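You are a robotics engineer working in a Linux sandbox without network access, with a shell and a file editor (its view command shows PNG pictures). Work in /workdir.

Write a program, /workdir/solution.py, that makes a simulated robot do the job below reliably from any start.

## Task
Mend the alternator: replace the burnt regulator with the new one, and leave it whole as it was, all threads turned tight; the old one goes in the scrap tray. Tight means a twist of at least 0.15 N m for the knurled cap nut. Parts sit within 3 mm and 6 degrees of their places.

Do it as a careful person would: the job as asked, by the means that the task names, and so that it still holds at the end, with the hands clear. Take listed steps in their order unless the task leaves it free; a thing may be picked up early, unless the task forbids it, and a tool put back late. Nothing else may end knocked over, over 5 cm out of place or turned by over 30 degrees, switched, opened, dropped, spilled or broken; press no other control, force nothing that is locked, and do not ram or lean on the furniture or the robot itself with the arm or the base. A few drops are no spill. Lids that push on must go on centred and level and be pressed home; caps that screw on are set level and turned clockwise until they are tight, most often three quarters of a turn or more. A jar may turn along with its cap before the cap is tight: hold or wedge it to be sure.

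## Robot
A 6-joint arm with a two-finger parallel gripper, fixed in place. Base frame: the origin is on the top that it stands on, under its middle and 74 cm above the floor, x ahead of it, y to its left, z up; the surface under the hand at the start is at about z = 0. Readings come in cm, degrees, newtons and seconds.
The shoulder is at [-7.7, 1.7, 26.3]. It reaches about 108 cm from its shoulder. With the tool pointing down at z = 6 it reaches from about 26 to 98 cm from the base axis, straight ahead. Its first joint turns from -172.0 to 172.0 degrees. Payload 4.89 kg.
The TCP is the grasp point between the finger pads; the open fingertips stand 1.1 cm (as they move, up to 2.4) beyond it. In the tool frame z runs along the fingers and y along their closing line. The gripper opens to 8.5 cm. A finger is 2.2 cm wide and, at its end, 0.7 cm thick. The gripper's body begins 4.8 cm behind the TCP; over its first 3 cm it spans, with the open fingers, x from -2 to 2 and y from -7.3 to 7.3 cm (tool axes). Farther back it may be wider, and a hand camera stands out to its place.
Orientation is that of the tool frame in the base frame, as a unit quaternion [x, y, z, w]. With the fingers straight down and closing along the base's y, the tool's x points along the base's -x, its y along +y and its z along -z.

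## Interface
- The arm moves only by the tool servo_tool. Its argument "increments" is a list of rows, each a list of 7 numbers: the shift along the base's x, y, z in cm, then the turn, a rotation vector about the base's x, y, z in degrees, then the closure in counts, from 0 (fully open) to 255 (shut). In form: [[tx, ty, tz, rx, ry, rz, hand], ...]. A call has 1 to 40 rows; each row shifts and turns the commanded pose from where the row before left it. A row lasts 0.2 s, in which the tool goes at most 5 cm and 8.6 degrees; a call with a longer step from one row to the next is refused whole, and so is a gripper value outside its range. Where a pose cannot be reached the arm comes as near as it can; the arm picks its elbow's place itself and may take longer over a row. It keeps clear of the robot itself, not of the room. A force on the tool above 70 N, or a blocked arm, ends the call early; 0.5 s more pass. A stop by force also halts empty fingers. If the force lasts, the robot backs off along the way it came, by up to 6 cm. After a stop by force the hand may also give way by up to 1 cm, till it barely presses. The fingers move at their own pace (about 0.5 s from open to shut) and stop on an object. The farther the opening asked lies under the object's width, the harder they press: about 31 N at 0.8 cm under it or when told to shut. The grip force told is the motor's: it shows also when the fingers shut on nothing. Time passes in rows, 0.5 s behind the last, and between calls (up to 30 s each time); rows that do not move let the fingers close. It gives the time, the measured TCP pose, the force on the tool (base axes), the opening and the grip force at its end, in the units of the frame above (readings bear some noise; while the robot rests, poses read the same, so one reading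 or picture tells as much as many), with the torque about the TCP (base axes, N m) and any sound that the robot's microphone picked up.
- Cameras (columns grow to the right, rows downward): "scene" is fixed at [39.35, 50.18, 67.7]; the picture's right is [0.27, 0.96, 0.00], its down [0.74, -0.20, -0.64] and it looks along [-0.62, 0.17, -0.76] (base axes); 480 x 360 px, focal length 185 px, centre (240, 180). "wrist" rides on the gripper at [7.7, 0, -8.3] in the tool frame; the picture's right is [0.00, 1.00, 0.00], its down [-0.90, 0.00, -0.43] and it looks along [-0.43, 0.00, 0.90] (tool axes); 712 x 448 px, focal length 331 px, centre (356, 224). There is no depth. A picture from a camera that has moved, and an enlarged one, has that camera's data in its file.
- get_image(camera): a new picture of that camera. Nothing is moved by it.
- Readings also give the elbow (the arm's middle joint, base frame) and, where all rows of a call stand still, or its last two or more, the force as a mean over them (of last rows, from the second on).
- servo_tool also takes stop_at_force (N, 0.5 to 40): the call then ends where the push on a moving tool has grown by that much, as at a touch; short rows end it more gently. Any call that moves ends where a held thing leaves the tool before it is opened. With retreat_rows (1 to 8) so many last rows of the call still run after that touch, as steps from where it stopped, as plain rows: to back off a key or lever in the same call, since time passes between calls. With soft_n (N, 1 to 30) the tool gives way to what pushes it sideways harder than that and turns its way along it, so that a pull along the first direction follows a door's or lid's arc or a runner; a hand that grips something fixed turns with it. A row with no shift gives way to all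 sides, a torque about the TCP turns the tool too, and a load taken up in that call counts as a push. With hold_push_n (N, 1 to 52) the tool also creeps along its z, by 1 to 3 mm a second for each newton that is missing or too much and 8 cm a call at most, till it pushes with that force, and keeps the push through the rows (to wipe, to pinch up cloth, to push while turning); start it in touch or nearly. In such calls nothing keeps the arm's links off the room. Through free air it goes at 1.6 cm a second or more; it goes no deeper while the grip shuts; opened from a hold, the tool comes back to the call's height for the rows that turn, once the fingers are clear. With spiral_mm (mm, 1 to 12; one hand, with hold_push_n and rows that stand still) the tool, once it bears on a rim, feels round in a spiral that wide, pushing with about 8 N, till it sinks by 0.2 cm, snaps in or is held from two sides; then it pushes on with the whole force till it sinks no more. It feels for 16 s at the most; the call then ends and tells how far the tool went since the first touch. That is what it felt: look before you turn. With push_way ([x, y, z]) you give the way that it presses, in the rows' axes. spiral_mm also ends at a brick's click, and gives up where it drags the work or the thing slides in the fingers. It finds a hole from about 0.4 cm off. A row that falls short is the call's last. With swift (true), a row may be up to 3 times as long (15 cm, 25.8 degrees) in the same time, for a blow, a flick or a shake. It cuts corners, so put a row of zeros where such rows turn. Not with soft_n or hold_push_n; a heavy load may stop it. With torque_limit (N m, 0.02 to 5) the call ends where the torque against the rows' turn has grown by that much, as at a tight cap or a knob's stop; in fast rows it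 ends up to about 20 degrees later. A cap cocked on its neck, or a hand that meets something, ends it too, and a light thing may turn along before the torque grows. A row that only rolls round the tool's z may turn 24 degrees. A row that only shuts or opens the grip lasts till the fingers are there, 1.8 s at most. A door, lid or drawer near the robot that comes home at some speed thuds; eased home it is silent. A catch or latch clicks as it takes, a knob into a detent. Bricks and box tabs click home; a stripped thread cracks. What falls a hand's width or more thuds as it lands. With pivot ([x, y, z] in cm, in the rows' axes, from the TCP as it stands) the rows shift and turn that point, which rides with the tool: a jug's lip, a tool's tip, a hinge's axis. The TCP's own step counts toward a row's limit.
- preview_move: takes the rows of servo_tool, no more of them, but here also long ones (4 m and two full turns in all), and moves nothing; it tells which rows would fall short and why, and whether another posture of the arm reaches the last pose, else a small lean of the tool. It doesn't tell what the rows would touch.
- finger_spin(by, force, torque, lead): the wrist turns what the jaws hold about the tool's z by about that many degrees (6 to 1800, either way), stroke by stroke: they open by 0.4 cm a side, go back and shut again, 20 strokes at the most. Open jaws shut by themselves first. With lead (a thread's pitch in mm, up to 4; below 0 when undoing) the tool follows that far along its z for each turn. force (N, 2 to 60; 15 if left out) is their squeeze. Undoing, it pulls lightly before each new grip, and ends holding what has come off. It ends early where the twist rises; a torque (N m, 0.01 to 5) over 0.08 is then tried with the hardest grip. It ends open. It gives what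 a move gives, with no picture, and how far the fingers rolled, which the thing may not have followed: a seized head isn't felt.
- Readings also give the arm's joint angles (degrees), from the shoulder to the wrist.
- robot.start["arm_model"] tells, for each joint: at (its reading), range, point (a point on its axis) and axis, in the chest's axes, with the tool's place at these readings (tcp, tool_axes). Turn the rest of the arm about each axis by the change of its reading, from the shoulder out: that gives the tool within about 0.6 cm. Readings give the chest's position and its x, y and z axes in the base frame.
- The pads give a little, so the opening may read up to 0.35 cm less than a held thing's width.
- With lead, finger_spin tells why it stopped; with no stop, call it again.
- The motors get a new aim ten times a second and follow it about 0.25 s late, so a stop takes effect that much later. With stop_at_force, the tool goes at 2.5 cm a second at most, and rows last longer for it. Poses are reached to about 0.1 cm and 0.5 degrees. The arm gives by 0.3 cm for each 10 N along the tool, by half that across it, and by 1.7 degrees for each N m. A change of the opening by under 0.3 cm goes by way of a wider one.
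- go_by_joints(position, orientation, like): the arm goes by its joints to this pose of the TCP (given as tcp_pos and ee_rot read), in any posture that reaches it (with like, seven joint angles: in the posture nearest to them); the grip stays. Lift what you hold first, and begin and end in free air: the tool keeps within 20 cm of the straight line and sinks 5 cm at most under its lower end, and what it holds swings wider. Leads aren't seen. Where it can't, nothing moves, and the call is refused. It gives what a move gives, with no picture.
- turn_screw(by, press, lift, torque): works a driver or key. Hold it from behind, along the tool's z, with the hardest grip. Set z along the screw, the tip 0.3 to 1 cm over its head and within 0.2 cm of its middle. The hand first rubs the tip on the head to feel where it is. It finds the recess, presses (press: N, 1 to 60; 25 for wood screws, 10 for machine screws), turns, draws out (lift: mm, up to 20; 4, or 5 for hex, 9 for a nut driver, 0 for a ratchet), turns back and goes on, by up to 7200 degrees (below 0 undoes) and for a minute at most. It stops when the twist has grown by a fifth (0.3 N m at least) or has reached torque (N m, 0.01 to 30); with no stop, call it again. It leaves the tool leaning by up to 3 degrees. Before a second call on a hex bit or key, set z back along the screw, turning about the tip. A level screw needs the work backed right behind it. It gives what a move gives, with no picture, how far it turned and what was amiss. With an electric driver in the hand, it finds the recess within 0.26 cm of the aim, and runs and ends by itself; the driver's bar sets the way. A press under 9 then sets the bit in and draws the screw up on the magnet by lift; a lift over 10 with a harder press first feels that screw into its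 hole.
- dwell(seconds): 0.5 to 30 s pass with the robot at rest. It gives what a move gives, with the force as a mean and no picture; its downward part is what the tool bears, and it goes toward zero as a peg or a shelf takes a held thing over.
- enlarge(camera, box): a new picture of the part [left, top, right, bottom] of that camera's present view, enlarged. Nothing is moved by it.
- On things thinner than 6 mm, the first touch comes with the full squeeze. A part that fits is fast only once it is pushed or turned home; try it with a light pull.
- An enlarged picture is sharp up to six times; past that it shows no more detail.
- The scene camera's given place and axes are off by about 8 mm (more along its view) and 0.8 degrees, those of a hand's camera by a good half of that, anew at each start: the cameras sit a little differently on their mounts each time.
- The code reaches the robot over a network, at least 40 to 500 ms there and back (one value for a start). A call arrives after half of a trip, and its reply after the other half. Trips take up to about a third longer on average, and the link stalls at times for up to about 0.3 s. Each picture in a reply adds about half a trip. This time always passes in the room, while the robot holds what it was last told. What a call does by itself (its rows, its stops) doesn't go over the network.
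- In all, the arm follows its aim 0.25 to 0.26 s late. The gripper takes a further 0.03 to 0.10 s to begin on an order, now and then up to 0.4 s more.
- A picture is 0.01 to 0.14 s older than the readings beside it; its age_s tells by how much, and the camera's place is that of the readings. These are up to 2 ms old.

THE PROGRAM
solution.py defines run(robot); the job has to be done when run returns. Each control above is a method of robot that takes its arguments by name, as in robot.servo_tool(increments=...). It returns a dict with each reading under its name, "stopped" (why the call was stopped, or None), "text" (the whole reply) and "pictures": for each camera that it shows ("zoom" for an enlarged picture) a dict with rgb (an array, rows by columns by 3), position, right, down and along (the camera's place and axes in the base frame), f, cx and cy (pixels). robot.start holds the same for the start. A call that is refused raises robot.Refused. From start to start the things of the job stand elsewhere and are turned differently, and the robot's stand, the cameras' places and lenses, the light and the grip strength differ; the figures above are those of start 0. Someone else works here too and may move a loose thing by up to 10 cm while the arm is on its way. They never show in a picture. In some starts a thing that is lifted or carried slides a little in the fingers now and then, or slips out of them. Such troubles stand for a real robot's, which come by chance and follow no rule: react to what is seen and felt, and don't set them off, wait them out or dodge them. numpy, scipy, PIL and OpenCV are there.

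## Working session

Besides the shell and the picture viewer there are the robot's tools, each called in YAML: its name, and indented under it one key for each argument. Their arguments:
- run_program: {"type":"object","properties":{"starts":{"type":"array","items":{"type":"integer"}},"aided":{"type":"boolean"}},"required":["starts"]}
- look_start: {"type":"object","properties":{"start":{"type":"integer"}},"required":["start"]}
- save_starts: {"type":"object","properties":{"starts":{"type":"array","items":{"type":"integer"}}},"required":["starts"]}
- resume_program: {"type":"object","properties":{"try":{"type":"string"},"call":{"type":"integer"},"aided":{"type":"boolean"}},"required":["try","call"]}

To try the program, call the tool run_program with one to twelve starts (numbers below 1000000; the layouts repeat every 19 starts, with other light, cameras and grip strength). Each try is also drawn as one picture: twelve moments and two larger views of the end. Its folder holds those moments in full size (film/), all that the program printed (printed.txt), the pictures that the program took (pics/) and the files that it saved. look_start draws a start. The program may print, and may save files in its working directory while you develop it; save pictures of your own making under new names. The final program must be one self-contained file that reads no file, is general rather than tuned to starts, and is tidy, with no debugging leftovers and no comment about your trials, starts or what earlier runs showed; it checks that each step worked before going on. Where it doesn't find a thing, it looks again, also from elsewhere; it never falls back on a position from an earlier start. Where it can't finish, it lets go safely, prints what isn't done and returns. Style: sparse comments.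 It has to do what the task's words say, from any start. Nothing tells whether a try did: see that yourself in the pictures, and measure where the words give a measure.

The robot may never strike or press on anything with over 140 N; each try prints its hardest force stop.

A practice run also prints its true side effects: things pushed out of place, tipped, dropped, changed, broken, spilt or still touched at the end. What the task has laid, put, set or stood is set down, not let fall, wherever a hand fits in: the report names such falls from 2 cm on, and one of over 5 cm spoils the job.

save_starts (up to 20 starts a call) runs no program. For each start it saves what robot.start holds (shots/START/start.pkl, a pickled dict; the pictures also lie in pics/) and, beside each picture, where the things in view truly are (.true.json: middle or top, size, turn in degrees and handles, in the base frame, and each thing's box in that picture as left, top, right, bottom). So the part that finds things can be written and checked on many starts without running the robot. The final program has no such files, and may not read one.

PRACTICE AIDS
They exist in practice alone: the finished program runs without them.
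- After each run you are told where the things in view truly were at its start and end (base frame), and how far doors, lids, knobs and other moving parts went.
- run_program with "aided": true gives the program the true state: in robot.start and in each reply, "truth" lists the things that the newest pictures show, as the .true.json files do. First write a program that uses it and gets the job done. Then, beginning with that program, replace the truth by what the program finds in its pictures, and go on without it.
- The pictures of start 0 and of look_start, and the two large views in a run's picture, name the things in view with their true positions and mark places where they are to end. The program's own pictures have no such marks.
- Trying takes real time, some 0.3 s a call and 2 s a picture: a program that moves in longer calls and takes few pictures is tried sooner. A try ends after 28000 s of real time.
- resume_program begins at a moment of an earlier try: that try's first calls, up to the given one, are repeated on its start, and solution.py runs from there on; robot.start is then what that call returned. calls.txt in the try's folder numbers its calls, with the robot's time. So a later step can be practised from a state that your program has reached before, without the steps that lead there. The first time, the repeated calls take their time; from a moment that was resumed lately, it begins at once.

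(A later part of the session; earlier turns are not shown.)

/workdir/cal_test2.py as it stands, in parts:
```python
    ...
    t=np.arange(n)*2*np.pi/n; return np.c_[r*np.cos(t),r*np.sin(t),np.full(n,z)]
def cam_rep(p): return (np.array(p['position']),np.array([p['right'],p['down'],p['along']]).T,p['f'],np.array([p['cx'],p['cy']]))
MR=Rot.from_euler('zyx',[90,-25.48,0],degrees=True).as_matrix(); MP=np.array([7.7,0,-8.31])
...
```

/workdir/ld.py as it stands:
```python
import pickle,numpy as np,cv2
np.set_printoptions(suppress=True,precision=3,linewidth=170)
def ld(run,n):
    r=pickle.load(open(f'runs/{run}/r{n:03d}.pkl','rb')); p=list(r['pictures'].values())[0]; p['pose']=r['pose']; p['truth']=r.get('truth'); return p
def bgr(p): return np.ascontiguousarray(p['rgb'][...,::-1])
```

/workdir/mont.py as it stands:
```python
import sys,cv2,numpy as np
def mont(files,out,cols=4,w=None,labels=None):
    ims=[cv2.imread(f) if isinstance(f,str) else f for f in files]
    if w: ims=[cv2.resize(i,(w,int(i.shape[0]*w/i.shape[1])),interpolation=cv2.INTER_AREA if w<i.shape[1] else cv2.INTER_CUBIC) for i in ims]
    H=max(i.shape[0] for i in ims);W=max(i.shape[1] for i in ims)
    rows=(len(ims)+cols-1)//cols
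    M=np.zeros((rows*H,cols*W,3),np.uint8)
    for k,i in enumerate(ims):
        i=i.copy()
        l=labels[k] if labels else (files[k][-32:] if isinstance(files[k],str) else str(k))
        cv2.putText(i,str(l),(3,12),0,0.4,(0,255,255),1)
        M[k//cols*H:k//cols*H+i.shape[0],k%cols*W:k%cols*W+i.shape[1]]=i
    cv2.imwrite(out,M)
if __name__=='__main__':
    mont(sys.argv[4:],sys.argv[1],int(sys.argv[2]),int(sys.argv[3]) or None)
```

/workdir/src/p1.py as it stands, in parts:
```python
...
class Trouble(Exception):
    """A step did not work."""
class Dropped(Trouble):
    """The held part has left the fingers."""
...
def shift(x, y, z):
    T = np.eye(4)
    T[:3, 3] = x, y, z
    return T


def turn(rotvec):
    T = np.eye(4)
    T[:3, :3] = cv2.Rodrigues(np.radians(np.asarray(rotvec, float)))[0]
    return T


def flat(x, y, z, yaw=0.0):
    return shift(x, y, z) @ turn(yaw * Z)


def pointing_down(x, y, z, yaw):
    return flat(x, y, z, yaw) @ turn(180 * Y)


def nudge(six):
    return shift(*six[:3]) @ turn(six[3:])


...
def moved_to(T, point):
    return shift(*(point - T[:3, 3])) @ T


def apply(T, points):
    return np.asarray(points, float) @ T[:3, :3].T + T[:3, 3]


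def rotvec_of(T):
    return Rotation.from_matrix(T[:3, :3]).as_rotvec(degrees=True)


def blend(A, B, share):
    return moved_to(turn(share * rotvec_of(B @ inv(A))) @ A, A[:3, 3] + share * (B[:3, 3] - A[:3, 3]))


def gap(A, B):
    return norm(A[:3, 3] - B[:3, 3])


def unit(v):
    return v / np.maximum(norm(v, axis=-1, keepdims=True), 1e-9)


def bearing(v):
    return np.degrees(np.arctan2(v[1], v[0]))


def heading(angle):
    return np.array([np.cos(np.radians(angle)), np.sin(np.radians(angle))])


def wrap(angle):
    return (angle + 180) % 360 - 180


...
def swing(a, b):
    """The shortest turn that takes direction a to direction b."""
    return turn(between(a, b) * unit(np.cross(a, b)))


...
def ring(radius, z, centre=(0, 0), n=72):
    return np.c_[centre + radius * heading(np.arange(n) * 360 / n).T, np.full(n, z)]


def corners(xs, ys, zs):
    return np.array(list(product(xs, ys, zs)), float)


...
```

View /workdir/tmp/a.png

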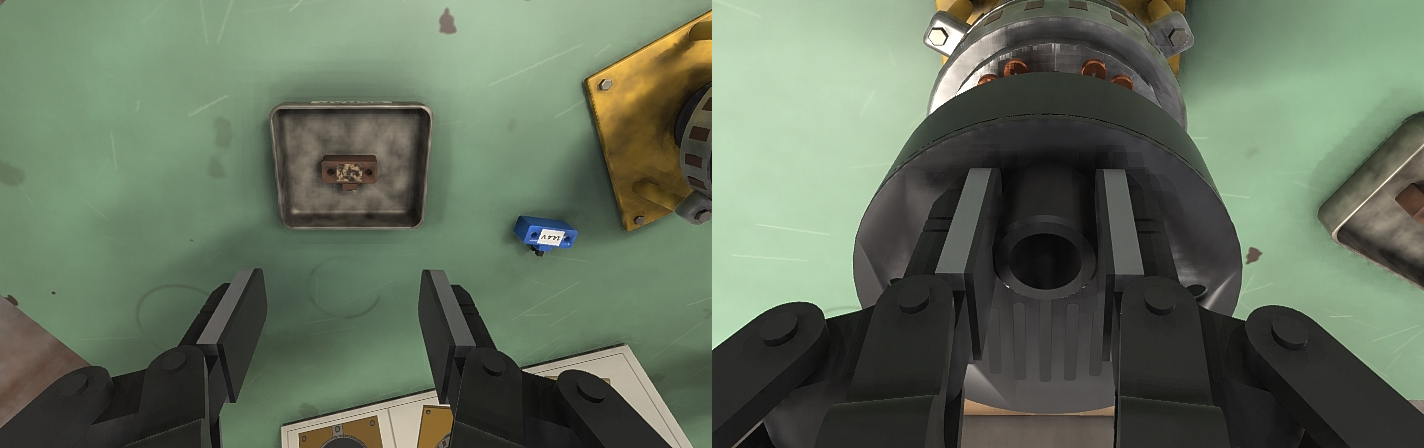

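```bash
cd /workdir; cat > src/p2.py <<'E'

# ---------------------------------------------------------------- the arm

FULL_OPENING = 8.5
ROLL_LIMIT = 171
MAX_ROWS = 40


def fingertip(opening):
    """How far the fingertips stand beyond the TCP."""
    return np.sqrt(5.715 ** 2 - (opening / 2 - 0.55) ** 2) - 3.29


def hand_boxes(opening):
    h, tip = opening / 2, fingertip(opening)
    one_side = [corners((-1.1, 1.1), (h, h + 0.7), (tip - 3.75, tip)),
                corners((-0.8, 0.8), (h + 0.7, h + 1.45), (tip - 4, tip - 1.3)),
                np.r_[corners((-1.4, 1.4), (h + 0.5, h + 2.2), (tip - 3.9,)),
                      corners((-2, 2), (h - 0.1, h + 2.2), (tip - 4.6,)),
                      corners((-2, 2), (0.4, 3), (-6,))],
                np.r_[corners((-1.4, 1.4), (h + 1.5, h + 3.6), (tip - 4.2,)),
                      corners((-1.4, 1.4), (2, h / 2 + 5.6), (-6,))]]
    return one_side + [box * [1, -1, 1] for box in one_side] + [corners((-2.2, 2.2), (-3.8, 3.8), (-6, -4.8))]


class Arm:
    def __init__(self, robot):
        self.robot = robot
        self.reading = robot.start
        self.aim = self.pose
        self.samples = 1
        self.opening_asked = FULL_OPENING
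        model = robot.start["arm_model"]
        points, axes = np.array(model["point"]), np.array(model["axis"])
        self.foot = points[0, :2] + robot.start["chest position"][:2]
        self.hand_length = (model["tcp"] - points[5]) @ axes[6]
        wrist = model["tcp"] - self.hand_length * axes[6]
        self.side_step = (wrist - points[0]) @ axes[1]
        self.wrist_length = (points[4] - wrist) @ axes[5]

    @property
    def pose(self):
        T = shift(*self.reading["tcp_pos"])
        T[:3, :3] = Rotation.from_quat(self.reading["ee_rot"]).as_matrix()
        return T

    @property
    def opening(self):
        return self.reading["gripper_width"]

    def wrist(self, T):
        """The wrist's centre, the shoulder's axis and the tool's x at no roll."""
        centre = T[:3, 3] - self.hand_length * T[:3, 2]
        out = centre[:2] - self.foot
        pan = bearing(out) - np.degrees(np.arcsin(min(1, self.side_step / norm(out))))
        across = np.r_[heading(pan + 90), 0]
        return centre, across, unit(np.cross(across, T[:3, 2]))

    def roll(self, T):
        back = self.wrist(T)[2]
        return np.degrees(np.arctan2(-back @ T[:3, 1], back @ T[:3, 0]))

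    def rolled(self, T, roll):
        return T @ turn((roll - self.roll(T)) * Z)

    def radius(self, T):
        return norm(self.wrist(T)[0][:2] - self.foot)

    def in_range(self, T):
        return abs(self.roll(T)) < ROLL_LIMIT and 29 < self.radius(T) < 90

    def reaches(self, *poses):
        if not all(map(self.in_range, poses)):
            return False
        way = [self.aim]
        for T in poses:
            way += self.arc(way[-1], T, np.linspace(0.25, 1, 4))
        try:
            return not self.robot.preview_move(increments=self.rows(way[1:])).get("would fall short")
        except self.robot.Refused:
            return False

    def balls(self, T, opening):
        """The hand and the wrist as rows of x, y, z and radius."""
        h, tip = opening / 2, fingertip(opening)
        side = np.array([[0.7, h + 0.35, tip - 0.4, 0.45], [-0.7, h + 0.35, tip - 0.4, 0.45],
                         [0.5, h + 0.7, tip - 2, 0.75], [-0.5, h + 0.7, tip - 2, 0.75],
                         [0, h + 1.4, tip - 5, 1.8], [0, h / 2 + 3.3, -6, 2.1]])
        body = np.array([[0, 0, -8.5, 3.8], [0, 0, -13, 4.2], [0, 0, -18, 4.6], [8, 0, -9.2, 2.7], [5, 0, -12, 2]])
        hand = np.r_[side, side * [1, -1, 1, 1], body]
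        centre, across, back = self.wrist(T)
        knuckle = centre + self.wrist_length * back
        joints = [centre, knuckle, knuckle - across * self.side_step / 2, knuckle - across * self.side_step]
        return np.r_[np.c_[apply(T, hand[:, :3]), hand[:, 3]], np.c_[joints, np.full(4, 6.5)]]

    def arc(self, A, B, shares):
        """Poses from A to B that go round the base and keep the wrist's roll in range."""
        a, b = A[:2, 3] - self.foot, B[:2, 3] - self.foot
        roll_a, roll_b = self.roll(A), self.roll(B)
        poses = []
        for s in shares:
            xy = self.foot + (norm(a) + s * (norm(b) - norm(a))) * heading(bearing(a) + s * wrap(bearing(b) - bearing(a)))
            leaning = swing(A[:3, 2], (1 - s) * A[:3, 2] + s * B[:3, 2]) @ A
            T = moved_to(leaning, np.r_[xy, (1 - s) * A[2, 3] + s * B[2, 3]])
            poses.append(self.rolled(T, roll_a + s * (roll_b - roll_a)))
        return poses

    def rows(self, poses):
        closure = float(np.clip(255 * (1 - self.opening_asked / FULL_OPENING), 0, 255))
        return [[*(B[:3, 3] - A[:3, 3]).tolist(), *rotvec_of(B @ inv(A)).tolist(), closure]
                for A, B in zip([self.aim] + poses, poses)]

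    def send(self, poses, **options):
        """Runs one row a pose. Tells whether the tool got to the last one."""
        holding = self.opening_asked == 0 and self.reading["grip_force"] > 3 and self.opening > 0.1
        self.reading = self.robot.servo_tool(increments=self.rows(poses), **options)
        stopped = self.reading["stopped"] or ""
        arrived = not stopped and "out of reach" not in self.reading["text"]
        if arrived:
            self.aim = poses[-1]
            if not options and norm(self.reading["wrist_force"]) < 2.5:
                # The commanded pose is not reported; the readings scatter about it.
                self.samples += 1
                self.aim = blend(self.aim, self.pose, max(1 / self.samples, 0.2))
        elif "row's line" in stopped:
            nearest = min([self.aim] + poses, key=lambda T: gap(T, self.pose))
            way = unit(poses[-1][:3, 3] - self.aim[:3, 3])
            self.aim = shift(*way * ((self.pose - nearest)[:3, 3] @ way)) @ nearest
        else:
            self.aim, self.samples = self.pose, 1
        if gap(self.aim, self.pose) > 0.6:
            self.aim, self.samples = self.pose, 1
        if holding and ("left the tool" in stopped or self.opening < 0.1):
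            raise Dropped("a part slipped out of the fingers")
        return arrived

    def follow(self, way, step=3.0, **options):
        """Goes through these poses, setting off and arriving gently."""
        way = [self.aim] + list(way)
        lengths = [max(gap(A, B) / step, norm(rotvec_of(B @ inv(A))) / 8, 1e-6) for A, B in zip(way, way[1:])]
        marks = np.r_[0, np.cumsum(lengths)]
        paces = np.ones(int(np.ceil(marks[-1])))
        if marks[-1] * step > 1 and step > 1:
            paces = np.r_[0.3, 0.65, paces[1:], 0.7, 0.35]
        places = np.interp(np.cumsum(paces) / paces.sum() * marks[-1], marks, np.arange(len(way)))
        legs = np.minimum(places.astype(int), len(way) - 2)
        poses = [blend(way[i], way[i + 1], s - i) for i, s in zip(legs, places)]
        return all(self.send(poses[i:i + MAX_ROWS], **options) for i in range(0, len(poses), MAX_ROWS))

    def move(self, T, step=3.0):
        return self.follow([T], step)

    def feel(self, T, force, step=0.12):
        """Creeps toward T. Tells whether something was touched on the way."""
        return not self.follow([T], step, stop_at_force=force)

    def settle(self, T):
        """Goes to T and takes out what the motors leave of the sideways error."""
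        self.move(T, 1.5)
        for _ in range(2):
            miss = (T - self.pose)[:2, 3]
            if norm(miss) < 0.06:
                break
            self.move(shift(*0.6 * miss, 0) @ self.aim)

    def grip(self, opening):
        self.opening_asked = opening
        self.reading = self.robot.servo_tool(increments=[[0.0] * 6 + self.rows([self.aim])[0][6:]])

    def spin(self, **how):
        self.reading = self.robot.finger_spin(**how)
        self.aim, self.samples = self.pose, 1
        self.opening_asked = 0 if self.reading["grip_force"] > 3 else self.opening
        return self.reading["stopped"] or ""

    def force(self):
        self.reading = self.robot.dwell(seconds=0.6)
        return np.array(self.reading.get("mean force", self.reading["wrist_force"]))

E
cat > src/p3.py <<'E'

# ---------------------------------------------------------------- pictures

BENCH_TINT = np.array([0.82, 1.0, 0.81], np.float32)
COMPASS = heading(np.arange(32) * 360 / 32)


def camera_pose(picture):
    T = shift(*picture["position"])
    T[:3, :3] = Rotation.from_matrix(np.c_[picture["right"], picture["down"], picture["along"]]).as_matrix()
    return T


def white_balance(picture):
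    """Gains that give the bench's paint its own tint, whatever the camera's cast."""
    rgb = picture["rgb"].reshape(-1, 3).astype(np.float32)
    tint = rgb / np.maximum(rgb[:, 1:2], 1)
    green = (rgb[:, 1] > 40) & (tint[:, [0, 2]].max(1) < 0.96) & (tint.min(1) > 0.6)
    return BENCH_TINT / np.median(tint[green], axis=0) if green.mean() > 0.02 else np.ones(3, np.float32)


def fill(image, pixels, value=1):
    hull = cv2.convexHull(np.round(np.clip(pixels, -1e4, 1e4) * 16).astype(np.int32))
    cv2.fillConvexPoly(image, hull, value, shift=4)


class View:
    def __init__(self, picture, pose, gains, tool=None, opening=None):
        self.pose, self.tool, self.opening = pose, tool, opening
        self.f = picture["f"]
        self.centre = np.array([picture["cx"], picture["cy"]]) - 0.5
        rgb = cv2.GaussianBlur(picture["rgb"].astype(np.float32), (0, 0), 0.7) * gains
        self.r, self.g, self.b = cv2.split(rgb)
        self.size = np.array(self.r.shape[::-1])
        self.masks = {}

    @property
    def eye(self):
        return self.pose[:3, 3]

    def project(self, points):
        q = (points - self.eye) @ self.pose[:3, :3]
        return q[..., :2] / np.maximum(q[..., 2:], 0.1) * self.f + self.centre

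    def scale(self, point):
        """Pixels to a cm at this point."""
        return self.f / max((point - self.eye) @ self.pose[:3, 2], 1)

    def ray(self, pixel):
        return unit(self.pose[:3, :3] @ np.r_[(pixel - self.centre) / self.f, 1])

    def at_height(self, pixel, z):
        ray = self.ray(pixel)
        return self.eye + ray * (z - self.eye[2]) / min(ray[2], -1e-3)

    def sample(self, image, pixels):
        at = [pixels[..., 1], pixels[..., 0]]
        return ndimage.map_coordinates(np.asarray(image, np.float32), at, order=1)

    def share(self, image, points):
        """The mean of an image over those of the points that are in sight."""
        pixels = self.project(points)
        return self.sample(image * self.open, pixels).sum() / max(self.sample(self.open, pixels).sum(), 1)

    def in_sight(self, points):
        return self.sample(self.open, self.project(points)).mean()

    @cached_property
    def open(self):
        """The pixels that the hand does not cover."""
        hand = np.zeros(self.r.shape, np.uint8)
        if self.tool is not None:
            for box in hand_boxes(self.opening):
                fill(hand, self.project(apply(self.tool, box)))
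            hand = cv2.dilate(hand, np.ones((3, 3), np.uint8), iterations=round(self.f / 110))
        return hand == 0

    def level(self, name):
        """An image that is higher inside a thing of this colour than around it."""
        r, g, b = self.r, self.g, self.b
        return {"red": lambda: r - np.maximum(g, b), "blue": lambda: b - (r + g) / 2, "brown": lambda: 2 * (r - g),
                "white": lambda: r, "dark": lambda: -(r + g + b) / 3, "grey": lambda: 2 * (r - g)}[name]()

    def mask(self, name):
        if name not in self.masks:
            r, g, b = self.r, self.g, self.b
            rules = {
                "red": lambda: (r > 1.45 * np.maximum(g, b)) & (r - g > 22) & (abs(g - b) < 0.3 * (r - g)),
                "blue": lambda: (b > 1.4 * r) & (b > 1.15 * g) & (b - r > 15),
                "brown": lambda: (r > 1.17 * g) & (r < 1.9 * g) & (r - g > 5) & (g > b - 2) & (g - b < r - g),
                "yellow": lambda: (r > 1.1 * g) & (g > 1.5 * b) & (r < 1.7 * g) & (r > 40),
                "bench": lambda: (r < 0.94 * g) & (b < 0.93 * g) & (r > 0.68 * g) & (b > 0.66 * g) & (g > 28),
                "grey": lambda: (r > 0.93 * g) & (r < 1.25 * g + 3) & (b > 0.72 * g - 3) & (b < 1.3 * g + 3)}
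            self.masks[name] = rules[name]() & self.open
        return self.masks[name]

    def blobs(self, colour, bridge=1):
        """The outlines of the patches of this colour, each with its middle and area."""
        mask = cv2.morphologyEx(self.mask(colour).astype(np.uint8), cv2.MORPH_OPEN, np.ones((2, 2), np.uint8), anchor=(0, 0))
        mask &= self.mask(colour)
        labels, _ = ndimage.label(cv2.dilate(mask, np.ones((3, 3), np.uint8), iterations=bridge))
        found = []
        for n, box in enumerate(ndimage.find_objects(labels), 1):
            rows, columns = np.nonzero((labels[box] == n) & self.mask(colour)[box])
            if len(rows) >= 10:
                hull = cv2.convexHull(np.c_[columns + box[1].start, rows + box[0].start].astype(np.float32))
                m = cv2.moments(hull)
                if m["m00"] > 0:
                    area = m["m00"] + cv2.arcLength(hull, True) / 2
                    found.append((hull[:, 0], np.array([m["m10"], m["m01"]]) / m["m00"], area))
        return found

    def true_area(self, area, point):
        """The cross-section of a thing at this point that covers so many pixels."""
        return area / self.scale(point) ** 2 * (unit(point - self.eye) @ self.pose[:3, 2])


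class Outline:
    """A convex piece of a part: a solid, or a mark that shows from the side it faces."""

    def __init__(self, points, colour, facing=None, weight=1.0):
        self.points, self.colour, self.facing, self.weight = points, colour, facing, weight

    def shows(self, view, T):
        if self.facing is None:
            return True
        return unit(view.eye - apply(T, self.points.mean(0))) @ T[:3, :3] @ self.facing > 0.25

    def rim(self, view, T):
        """Points spread round the outline as this view has it, and their outward normals in the picture."""
        pixels = view.project(apply(T, self.points))
        order = cv2.convexHull(pixels.astype(np.float32), returnPoints=False)[:, 0]
        order = np.r_[order, order[0]]
        sides = np.diff(pixels[order], axis=0)
        marks = np.r_[0, np.cumsum(norm(sides, axis=1))]
        count = int(np.clip(marks[-1] / 3, 16, 200))
        at = (np.arange(count) + 0.5) / count * marks[-1]
        points = np.stack([np.interp(at, marks, self.points[order, k]) for k in range(3)], 1)
        along = unit(sides[np.searchsorted(marks, at) - 1])
        return points, along[:, ::-1] * [1, -1]


def match_edges(view, outlines, T, reach):
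    """Seeks each outline's edge within reach. Gives model points, normals, edge pixels and weights."""
    span = max(reach * view.scale(T[:3, 3]), 2.5)
    offsets = np.arange(-np.ceil(span) - 1, np.ceil(span) + 1.1, 0.5)
    solids = {o: cv2.convexHull(view.project(apply(T, o.points)).astype(np.float32))
              for o in outlines if o.facing is None}
    matches = []
    for outline in outlines:
        if not outline.weight or not outline.shows(view, T):
            continue
        points, normals = outline.rim(view, T)
        pixels = view.project(apply(T, points))
        keep = view.sample(view.open, pixels) > 0.99
        for other, hull in solids.items():
            if outline in solids and other is not outline:
                keep &= [cv2.pointPolygonTest(hull, p, True) < -1 for p in pixels.tolist()]
        points, normals, pixels = points[keep], normals[keep], pixels[keep]
        lines = pixels[:, None] + offsets[:, None] * normals[:, None]
        profile, clear = view.sample(view.level(outline.colour), lines), view.sample(view.open, lines) > 0.99
        fall = (profile[:, :-2] - profile[:, 2:]) * (clear[:, :-2] & clear[:, 2:])
        best = 1 + np.argmax((fall * np.exp(-0.5 * (offsets[1:-1] / span) ** 2))[:, 1:-1], axis=1)
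        before, peak, after = (fall[np.arange(len(best)), best + k] for k in (-1, 0, 1))
        fine = np.clip(0.25 * (after - before) / np.maximum(2 * peak - before - after, 1e-3), -0.5, 0.5)
        edges = pixels + (offsets[best + 1] + fine)[:, None] * normals
        matches.append((points, normals, edges, outline.weight * np.clip(peak / 3 - 0.4, 0, 1)))
    return [np.concatenate(column) for column in zip(*matches)]


def edge_misses(view, T, match):
    """How far the edges lie from the model, in units of what is normal for a good fit."""
    points, normals, edges, _ = match
    return ((view.project(apply(T, points)) - edges) * normals).sum(1) / (0.3 + 0.02 * view.scale(T[:3, 3]))


def softened(misses):
    return np.sign(misses) * np.sqrt(np.log1p(misses ** 2))


def fit_edges(views, outlines, T, slack, pivot=None, reach=0.5):
    """Refines a pose. slack tells how far it may be off, along and about the pivot's axes.
    Gives the pose and the share of the outline that was found where it belongs."""
    pivot = shift(*T[:3, 3]) if pivot is None else pivot
    rest = inv(pivot) @ T

    def posed(x):
        return pivot @ nudge(x * slack) @ rest

    def cost(x):
        return np.concatenate([x * 2] + [softened(edge_misses(v, posed(x), m) / blur) * m[3] * np.sqrt(blur)
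                                         for v, m in zip(views, matches)])

    x = np.zeros(6)
    for span in np.geomspace(reach, 0.08, 4):
        blur = max(1, span / 0.1)
        matches = [match_edges(v, outlines, posed(x), span) for v in views]
        x = least_squares(cost, x, max_nfev=15).x
    good = np.concatenate([(abs(edge_misses(v, posed(x), m)) < 2.2) & (m[3] > 0.2) for v, m in zip(views, matches)])
    return posed(x), good.sum() / max(len(good), 25)


def overlap(view, shape, T):
    """How well the pixels of a part's colour agree with the part at this pose, from 0 to 1."""
    drawn = np.zeros(view.r.shape, np.uint8)
    showing = [o for o in shape.outlines if o.shows(view, T)]
    brush_side = (view.eye - apply(T, shape.middle + 0.8 * Y)) @ T[:3, 1] > 0
    solids = [o for o in showing if o.facing is None]
    for o in (solids if brush_side else solids[::-1]) + [o for o in showing if o not in solids]:
        fill(drawn, view.project(apply(T, o.points)), int(o.colour == shape.colour))
    near = np.zeros_like(drawn)
    fill(near, view.project(apply(T, shape.middle + 1.5 * (shape.hull - shape.middle))))
    seen, drawn = view.mask(shape.colour) & (near > 0), view.open & (drawn > 0)
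    return (seen & drawn).sum() / max((seen | drawn).sum(), 1)


class Eyes:
    def __init__(self, robot, arm):
        self.robot, self.arm = robot, arm
        first = robot.start["pictures"]
        self.mount = inv(arm.pose) @ camera_pose(first["wrist"])
        self.gains = {name: white_balance(first[name]) for name in ("scene", "wrist")}
        self.plain = {name: View(first[name], camera_pose(first[name]), self.gains[name]) for name in self.gains}

    def picture(self, camera, pose, points):
        """A picture, enlarged about these points if there are any."""
        if points is not None:
            plain = self.plain[camera]
            plain.pose = pose
            pixels = plain.project(points)
            half = np.clip((np.ptp(pixels, axis=0) / plain.size).max(), 0.25, 1) * plain.size / 2
            middle = np.clip((pixels.min(0) + pixels.max(0)) / 2, half, plain.size - half)
            if half[0] < 0.45 * plain.size[0]:
                box = np.round(np.r_[middle - half, middle + half]).astype(int).tolist()
                return self.robot.enlarge(camera=camera, box=box)["pictures"]["zoom"]
        return self.robot.get_image(camera=camera)["pictures"][camera]

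    def scene(self, points=None):
        pose = self.plain["scene"].pose
        return View(self.picture("scene", pose, points), pose, self.gains["scene"])

    def look(self, points=None, balance=False):
        tool = self.arm.pose
        picture = self.picture("wrist", tool @ self.mount, points)
        if balance:
            self.gains["wrist"] = white_balance(picture)
        return View(picture, tool @ self.mount, self.gains["wrist"], tool, self.arm.opening)

    def aim_at(self, point, yaw, height):
        """A pose of the tool, pointing down, that has this point in clear view."""
        T = pointing_down(0, 0, height, yaw)
        camera = T @ self.mount
        sight = camera[:3, :3] @ [0, -0.15, 1]
        spot = camera[:3, 3] + sight * (point[2] - camera[2, 3]) / sight[2]
        return shift(*(point - spot)[:2], 0) @ T

    def calibrate(self, views, site, outlines, places):
        """Finds the camera's true place on the hand together with the pose of a fixed site,
        from views of things that stand at known places of that site."""
        mount = self.mount

        def posed(x):
            self.mount = mount @ nudge(x[:6])
            for view in views:
                view.pose = view.tool @ self.mount
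            return site @ flat(x[6], x[7], 0, x[8])

        def rough(x):
            T = posed(x)
            return np.concatenate([x[:6] * 2] + [view.project(apply(T @ place, middle)) - pixel
                                                 for view, place, pixel in sightings])

        def fine(x):
            T = posed(x)
            return np.concatenate([x[:6] * 4] + [softened(edge_misses(view, T @ place, m) / 2) * m[3]
                                                 for (view, place, _), m in zip(sightings, matches)])

        points = outlines[0].points
        middle = (points.min(0) + points.max(0)) / 2
        sightings = []
        for view, place in product(views, places):
            point = apply(site @ place, middle)
            if view.in_sight(apply(site @ place, points * [1.6, 1.6, 1])) > 0.97:
                sightings += [(view, place, pixel) for _, pixel, area in view.blobs(outlines[0].colour)
                              if norm(view.at_height(pixel, point[2]) - point) < 3.5 and 2.8 < view.true_area(area, point) < 7.5]
        if len(sightings) < 7:
            raise Trouble("the cap nuts were not seen from enough sides")
        x = least_squares(rough, np.zeros(9), loss="soft_l1", f_scale=2).x
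        for reach in (0.4, 0.2):
            T = posed(x)
            matches = [match_edges(view, outlines, T @ place, reach) for view, place, _ in sightings]
            x = least_squares(fine, x, max_nfev=20).x
        T = posed(x)
        misses = np.concatenate([edge_misses(view, T @ place, m) for (view, place, _), m in zip(sightings, matches)])
        if np.median(abs(misses)) > 1.5:
            self.mount = mount
            raise Trouble("the views of the cap nuts do not agree")
        return T

E
python3 - <<'E'
exec(open('src/p1.py').read()+open('src/p2.py').read()+open('src/p3.py').read())
from ld import *
from mont import mont
import time
NUT=[Outline(np.r_[ring(1.06,0),ring(1.06,1.47),ring(0.95,1.6)],'red')]
ims=[]
for s in (0,4,5,6,12,18):
    st=pickle.load(open(f'shots/{s}/start.pkl','rb'))
    class R: start=st
    arm=Arm(R); eyes=Eyes(R,arm)
    def V(n):
        p=ld(f'010_start{s}',n); arm.reading=p['pose']
        return View(p,arm.pose@eyes.mount,eyes.gains['wrist'],arm.pose,arm.opening)
    t=[t for t in ld(f'010_start{s}',1)['truth'] if 'cover' in t['name']][0]
    true=flat(*t['centre'][:2],0,t['yaw'])
    vs=[V(n) for n in (1,3,4,5,6,8,9,10)]
    t0=time.time()
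    T=eyes.calibrate(vs,true@flat(0.7,-0.5,0,2),NUT,[shift(-4.2,0,14.1),shift(4.2,0,14.1)])
    E=inv(true)@T
    print(s,E[:2,3],rotvec_of(E)[2].round(2),eyes.mount[:3,3],round(time.time()-t0,1),'roll',arm.roll(arm.pose).round(1),arm.reading['joint angles'][6],arm.foot,arm.hand_length.round(1),arm.side_step.round(1),arm.wrist_length.round(1))
    if s in (0,5):
      for n in (6,14):
        v=V(n); im=np.dstack([v.b,v.g,v.r]).clip(0,255).astype(np.uint8)
        im=(255*(im/255)**0.6).astype(np.uint8)
        cv2.drawContours(im,cv2.findContours(v.open.astype(np.uint8),cv2.RETR_LIST,1)[0],-1,(0,0,255),1)
        im[v.mask('bench')]=im[v.mask('bench')]*[1,0.8,0.5]
        ims.append(im)
mont(ims,'tmp/a.png',2,600)
E
```

```text
0 [-0.008 -0.02 ] 0.17 [ 6.815 -0.125 -7.667] 0.1 roll 58.8 58.8 [6. 0.] 24.2 13.4 10.0
4 [-0.008  0.017] -0.05 [ 7.715 -0.364 -7.67 ] 0.1 roll 94.3 94.3 [ 6.   -0.01] 24.2 13.4 10.0
5 [-0.004 -0.013] -0.05 [ 7.753  0.747 -8.307] 0.1 roll 58.8 58.9 [5.99 0.  ] 24.2 13.4 10.0
6 [-0.006  0.   ] 0.05 [ 7.271  0.035 -8.527] 0.1 roll 36.2 36.2 [5.99 0.  ] 24.2 13.4 10.0
12 [-0.008  0.043] 0.14 [ 7.141 -0.397 -7.708] 0.1 roll 52.4 52.4 [ 5.99 -0.01] 24.2 13.4 10.0
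18 [-0.025  0.   ] -0.21 [ 7.87  -0.128 -8.061] 0.1 roll 61.5 61.4 [5.98 0.01] 24.2 13.4 10.0
```

View /workdir/tmp/a.png

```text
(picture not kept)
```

```bash
cd /workdir && ls && cat src/p1.py && cat src/p2.py
```

```text
cal_test.py
cal_test2.py
ld.py
lib0.py
mont.py
pics
runs
shots
solution.py
src
start0
tab.py
tmp
"""Replace the burnt regulator of an alternator. Lengths in cm, angles in degrees, poses as 4x4 matrices."""
from functools import cached_property
from itertools import combinations, product

import cv2
import numpy as np
from numpy.linalg import inv, norm
from scipy import ndimage
from scipy.optimize import least_squares
from scipy.spatial.transform import Rotation

X, Y, Z = np.eye(3)


class Trouble(Exception):
    """A step did not work."""


class Dropped(Trouble):
    """The held part has left the fingers."""


# ---------------------------------------------------------------- geometry

def shift(x, y, z):
    T = np.eye(4)
    T[:3, 3] = x, y, z
    return T


def turn(rotvec):
    T = np.eye(4)
    T[:3, :3] = cv2.Rodrigues(np.radians(np.asarray(rotvec, float)))[0]
    return T


def flat(x, y, z, yaw=0.0):
    return shift(x, y, z) @ turn(yaw * Z)


def pointing_down(x, y, z, yaw):
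    return flat(x, y, z, yaw) @ turn(180 * Y)


def nudge(six):
    return shift(*six[:3]) @ turn(six[3:])


def raised(T, by):
    return shift(0, 0, by) @ T


def moved_to(T, point):
    return shift(*(point - T[:3, 3])) @ T


def apply(T, points):
    return np.asarray(points, float) @ T[:3, :3].T + T[:3, 3]


def rotvec_of(T):
    return Rotation.from_matrix(T[:3, :3]).as_rotvec(degrees=True)


def blend(A, B, share):
    return moved_to(turn(share * rotvec_of(B @ inv(A))) @ A, A[:3, 3] + share * (B[:3, 3] - A[:3, 3]))


def gap(A, B):
    return norm(A[:3, 3] - B[:3, 3])


def unit(v):
    return v / np.maximum(norm(v, axis=-1, keepdims=True), 1e-9)


def bearing(v):
    return np.degrees(np.arctan2(v[1], v[0]))


def heading(angle):
    return np.array([np.cos(np.radians(angle)), np.sin(np.radians(angle))])


def wrap(angle):
    return (angle + 180) % 360 - 180


def between(a, b):
    return np.degrees(np.arctan2(norm(np.cross(a, b)), np.dot(a, b)))


def swing(a, b):
    """The shortest turn that takes direction a to direction b."""
    return turn(between(a, b) * unit(np.cross(a, b)))


def tilt_of(T):
    return between(T[:3, 2], Z)


def ring(radius, z, centre=(0, 0), n=72):
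    return np.c_[centre + radius * heading(np.arange(n) * 360 / n).T, np.full(n, z)]


def corners(xs, ys, zs):
    return np.array(list(product(xs, ys, zs)), float)


def rounded(half_x, half_y, radius, z):
    arc = ring(radius, z, n=24) @ turn(7.5 * Z)[:3, :3]
    return arc + np.sign(arc) * [half_x - radius, half_y - radius, 0]


# ---------------------------------------------------------------- the arm

FULL_OPENING = 8.5
ROLL_LIMIT = 171
MAX_ROWS = 40


def fingertip(opening):
    """How far the fingertips stand beyond the TCP."""
    return np.sqrt(5.715 ** 2 - (opening / 2 - 0.55) ** 2) - 3.29


def hand_boxes(opening):
    h, tip = opening / 2, fingertip(opening)
    one_side = [corners((-1.1, 1.1), (h, h + 0.7), (tip - 3.75, tip)),
                corners((-0.8, 0.8), (h + 0.7, h + 1.45), (tip - 4, tip - 1.3)),
                np.r_[corners((-1.4, 1.4), (h + 0.5, h + 2.2), (tip - 3.9,)),
                      corners((-2, 2), (h - 0.1, h + 2.2), (tip - 4.6,)),
                      corners((-2, 2), (0.4, 3), (-6,))],
                np.r_[corners((-1.4, 1.4), (h + 1.5, h + 3.6), (tip - 4.2,)),
                      corners((-1.4, 1.4), (2, h / 2 + 5.6), (-6,))]]
    return one_side + [box * [1, -1, 1] for box in one_side] + [corners((-2.2, 2.2), (-3.8, 3.8), (-6, -4.8))]


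class Arm:
    def __init__(self, robot):
        self.robot = robot
        self.reading = robot.start
        self.aim = self.pose
        self.samples = 1
        self.opening_asked = FULL_OPENING
        model = robot.start["arm_model"]
        points, axes = np.array(model["point"]), np.array(model["axis"])
        self.foot = points[0, :2] + robot.start["chest position"][:2]
        self.hand_length = (model["tcp"] - points[5]) @ axes[6]
        wrist = model["tcp"] - self.hand_length * axes[6]
        self.side_step = (wrist - points[0]) @ axes[1]
        self.wrist_length = (points[4] - wrist) @ axes[5]

    @property
    def pose(self):
        T = shift(*self.reading["tcp_pos"])
        T[:3, :3] = Rotation.from_quat(self.reading["ee_rot"]).as_matrix()
        return T

    @property
    def opening(self):
        return self.reading["gripper_width"]

    def wrist(self, T):
        """The wrist's centre, the shoulder's axis and the tool's x at no roll."""
        centre = T[:3, 3] - self.hand_length * T[:3, 2]
        out = centre[:2] - self.foot
        pan = bearing(out) - np.degrees(np.arcsin(min(1, self.side_step / norm(out))))
        across = np.r_[heading(pan + 90), 0]
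        return centre, across, unit(np.cross(across, T[:3, 2]))

    def roll(self, T):
        back = self.wrist(T)[2]
        return np.degrees(np.arctan2(-back @ T[:3, 1], back @ T[:3, 0]))

    def rolled(self, T, roll):
        return T @ turn((roll - self.roll(T)) * Z)

    def radius(self, T):
        return norm(self.wrist(T)[0][:2] - self.foot)

    def in_range(self, T):
        return abs(self.roll(T)) < ROLL_LIMIT and 29 < self.radius(T) < 90

    def reaches(self, *poses):
        if not all(map(self.in_range, poses)):
            return False
        way = [self.aim]
        for T in poses:
            way += self.arc(way[-1], T, np.linspace(0.25, 1, 4))
        try:
            return not self.robot.preview_move(increments=self.rows(way[1:])).get("would fall short")
        except self.robot.Refused:
            return False

    def balls(self, T, opening):
        """The hand and the wrist as rows of x, y, z and radius."""
        h, tip = opening / 2, fingertip(opening)
        side = np.array([[0.7, h + 0.35, tip - 0.4, 0.45], [-0.7, h + 0.35, tip - 0.4, 0.45],
                         [0.5, h + 0.7, tip - 2, 0.75], [-0.5, h + 0.7, tip - 2, 0.75],
                         [0, h + 1.4, tip - 5, 1.8], [0, h / 2 + 3.3, -6, 2.1]])
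        body = np.array([[0, 0, -8.5, 3.8], [0, 0, -13, 4.2], [0, 0, -18, 4.6], [8, 0, -9.2, 2.7], [5, 0, -12, 2]])
        hand = np.r_[side, side * [1, -1, 1, 1], body]
        centre, across, back = self.wrist(T)
        knuckle = centre + self.wrist_length * back
        joints = [centre, knuckle, knuckle - across * self.side_step / 2, knuckle - across * self.side_step]
        return np.r_[np.c_[apply(T, hand[:, :3]), hand[:, 3]], np.c_[joints, np.full(4, 6.5)]]

    def arc(self, A, B, shares):
        """Poses from A to B that go round the base and keep the wrist's roll in range."""
        a, b = A[:2, 3] - self.foot, B[:2, 3] - self.foot
        roll_a, roll_b = self.roll(A), self.roll(B)
        poses = []
        for s in shares:
            xy = self.foot + (norm(a) + s * (norm(b) - norm(a))) * heading(bearing(a) + s * wrap(bearing(b) - bearing(a)))
            leaning = swing(A[:3, 2], (1 - s) * A[:3, 2] + s * B[:3, 2]) @ A
            T = moved_to(leaning, np.r_[xy, (1 - s) * A[2, 3] + s * B[2, 3]])
            poses.append(self.rolled(T, roll_a + s * (roll_b - roll_a)))
        return poses

    def rows(self, poses):
        closure = float(np.clip(255 * (1 - self.opening_asked / FULL_OPENING), 0, 255))
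        return [[*(B[:3, 3] - A[:3, 3]).tolist(), *rotvec_of(B @ inv(A)).tolist(), closure]
                for A, B in zip([self.aim] + poses, poses)]

    def send(self, poses, **options):
        """Runs one row a pose. Tells whether the tool got to the last one."""
        holding = self.opening_asked == 0 and self.reading["grip_force"] > 3 and self.opening > 0.1
        self.reading = self.robot.servo_tool(increments=self.rows(poses), **options)
        stopped = self.reading["stopped"] or ""
        arrived = not stopped and "out of reach" not in self.reading["text"]
        if arrived:
            self.aim = poses[-1]
            if not options and norm(self.reading["wrist_force"]) < 2.5:
                # The commanded pose is not reported; the readings scatter about it.
                self.samples += 1
                self.aim = blend(self.aim, self.pose, max(1 / self.samples, 0.2))
        elif "row's line" in stopped:
            nearest = min([self.aim] + poses, key=lambda T: gap(T, self.pose))
            way = unit(poses[-1][:3, 3] - self.aim[:3, 3])
            self.aim = shift(*way * ((self.pose - nearest)[:3, 3] @ way)) @ nearest
        else:
            self.aim, self.samples = self.pose, 1
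        if gap(self.aim, self.pose) > 0.6:
            self.aim, self.samples = self.pose, 1
        if holding and ("left the tool" in stopped or self.opening < 0.1):
            raise Dropped("a part slipped out of the fingers")
        return arrived

    def follow(self, way, step=3.0, **options):
        """Goes through these poses, setting off and arriving gently."""
        way = [self.aim] + list(way)
        lengths = [max(gap(A, B) / step, norm(rotvec_of(B @ inv(A))) / 8, 1e-6) for A, B in zip(way, way[1:])]
        marks = np.r_[0, np.cumsum(lengths)]
        paces = np.ones(int(np.ceil(marks[-1])))
        if marks[-1] * step > 1 and step > 1:
            paces = np.r_[0.3, 0.65, paces[1:], 0.7, 0.35]
        places = np.interp(np.cumsum(paces) / paces.sum() * marks[-1], marks, np.arange(len(way)))
        legs = np.minimum(places.astype(int), len(way) - 2)
        poses = [blend(way[i], way[i + 1], s - i) for i, s in zip(legs, places)]
        return all(self.send(poses[i:i + MAX_ROWS], **options) for i in range(0, len(poses), MAX_ROWS))

    def move(self, T, step=3.0):
        return self.follow([T], step)

    def feel(self, T, force, step=0.12):
        """Creeps toward T. Tells whether something was touched on the way."""
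        return not self.follow([T], step, stop_at_force=force)

    def settle(self, T):
        """Goes to T and takes out what the motors leave of the sideways error."""
        self.move(T, 1.5)
        for _ in range(2):
            miss = (T - self.pose)[:2, 3]
            if norm(miss) < 0.06:
                break
            self.move(shift(*0.6 * miss, 0) @ self.aim)

    def grip(self, opening):
        self.opening_asked = opening
        self.reading = self.robot.servo_tool(increments=[[0.0] * 6 + self.rows([self.aim])[0][6:]])

    def spin(self, **how):
        self.reading = self.robot.finger_spin(**how)
        self.aim, self.samples = self.pose, 1
        self.opening_asked = 0 if self.reading["grip_force"] > 3 else self.opening
        return self.reading["stopped"] or ""

    def force(self):
        self.reading = self.robot.dwell(seconds=0.6)
        return np.array(self.reading.get("mean force", self.reading["wrist_force"]))
```

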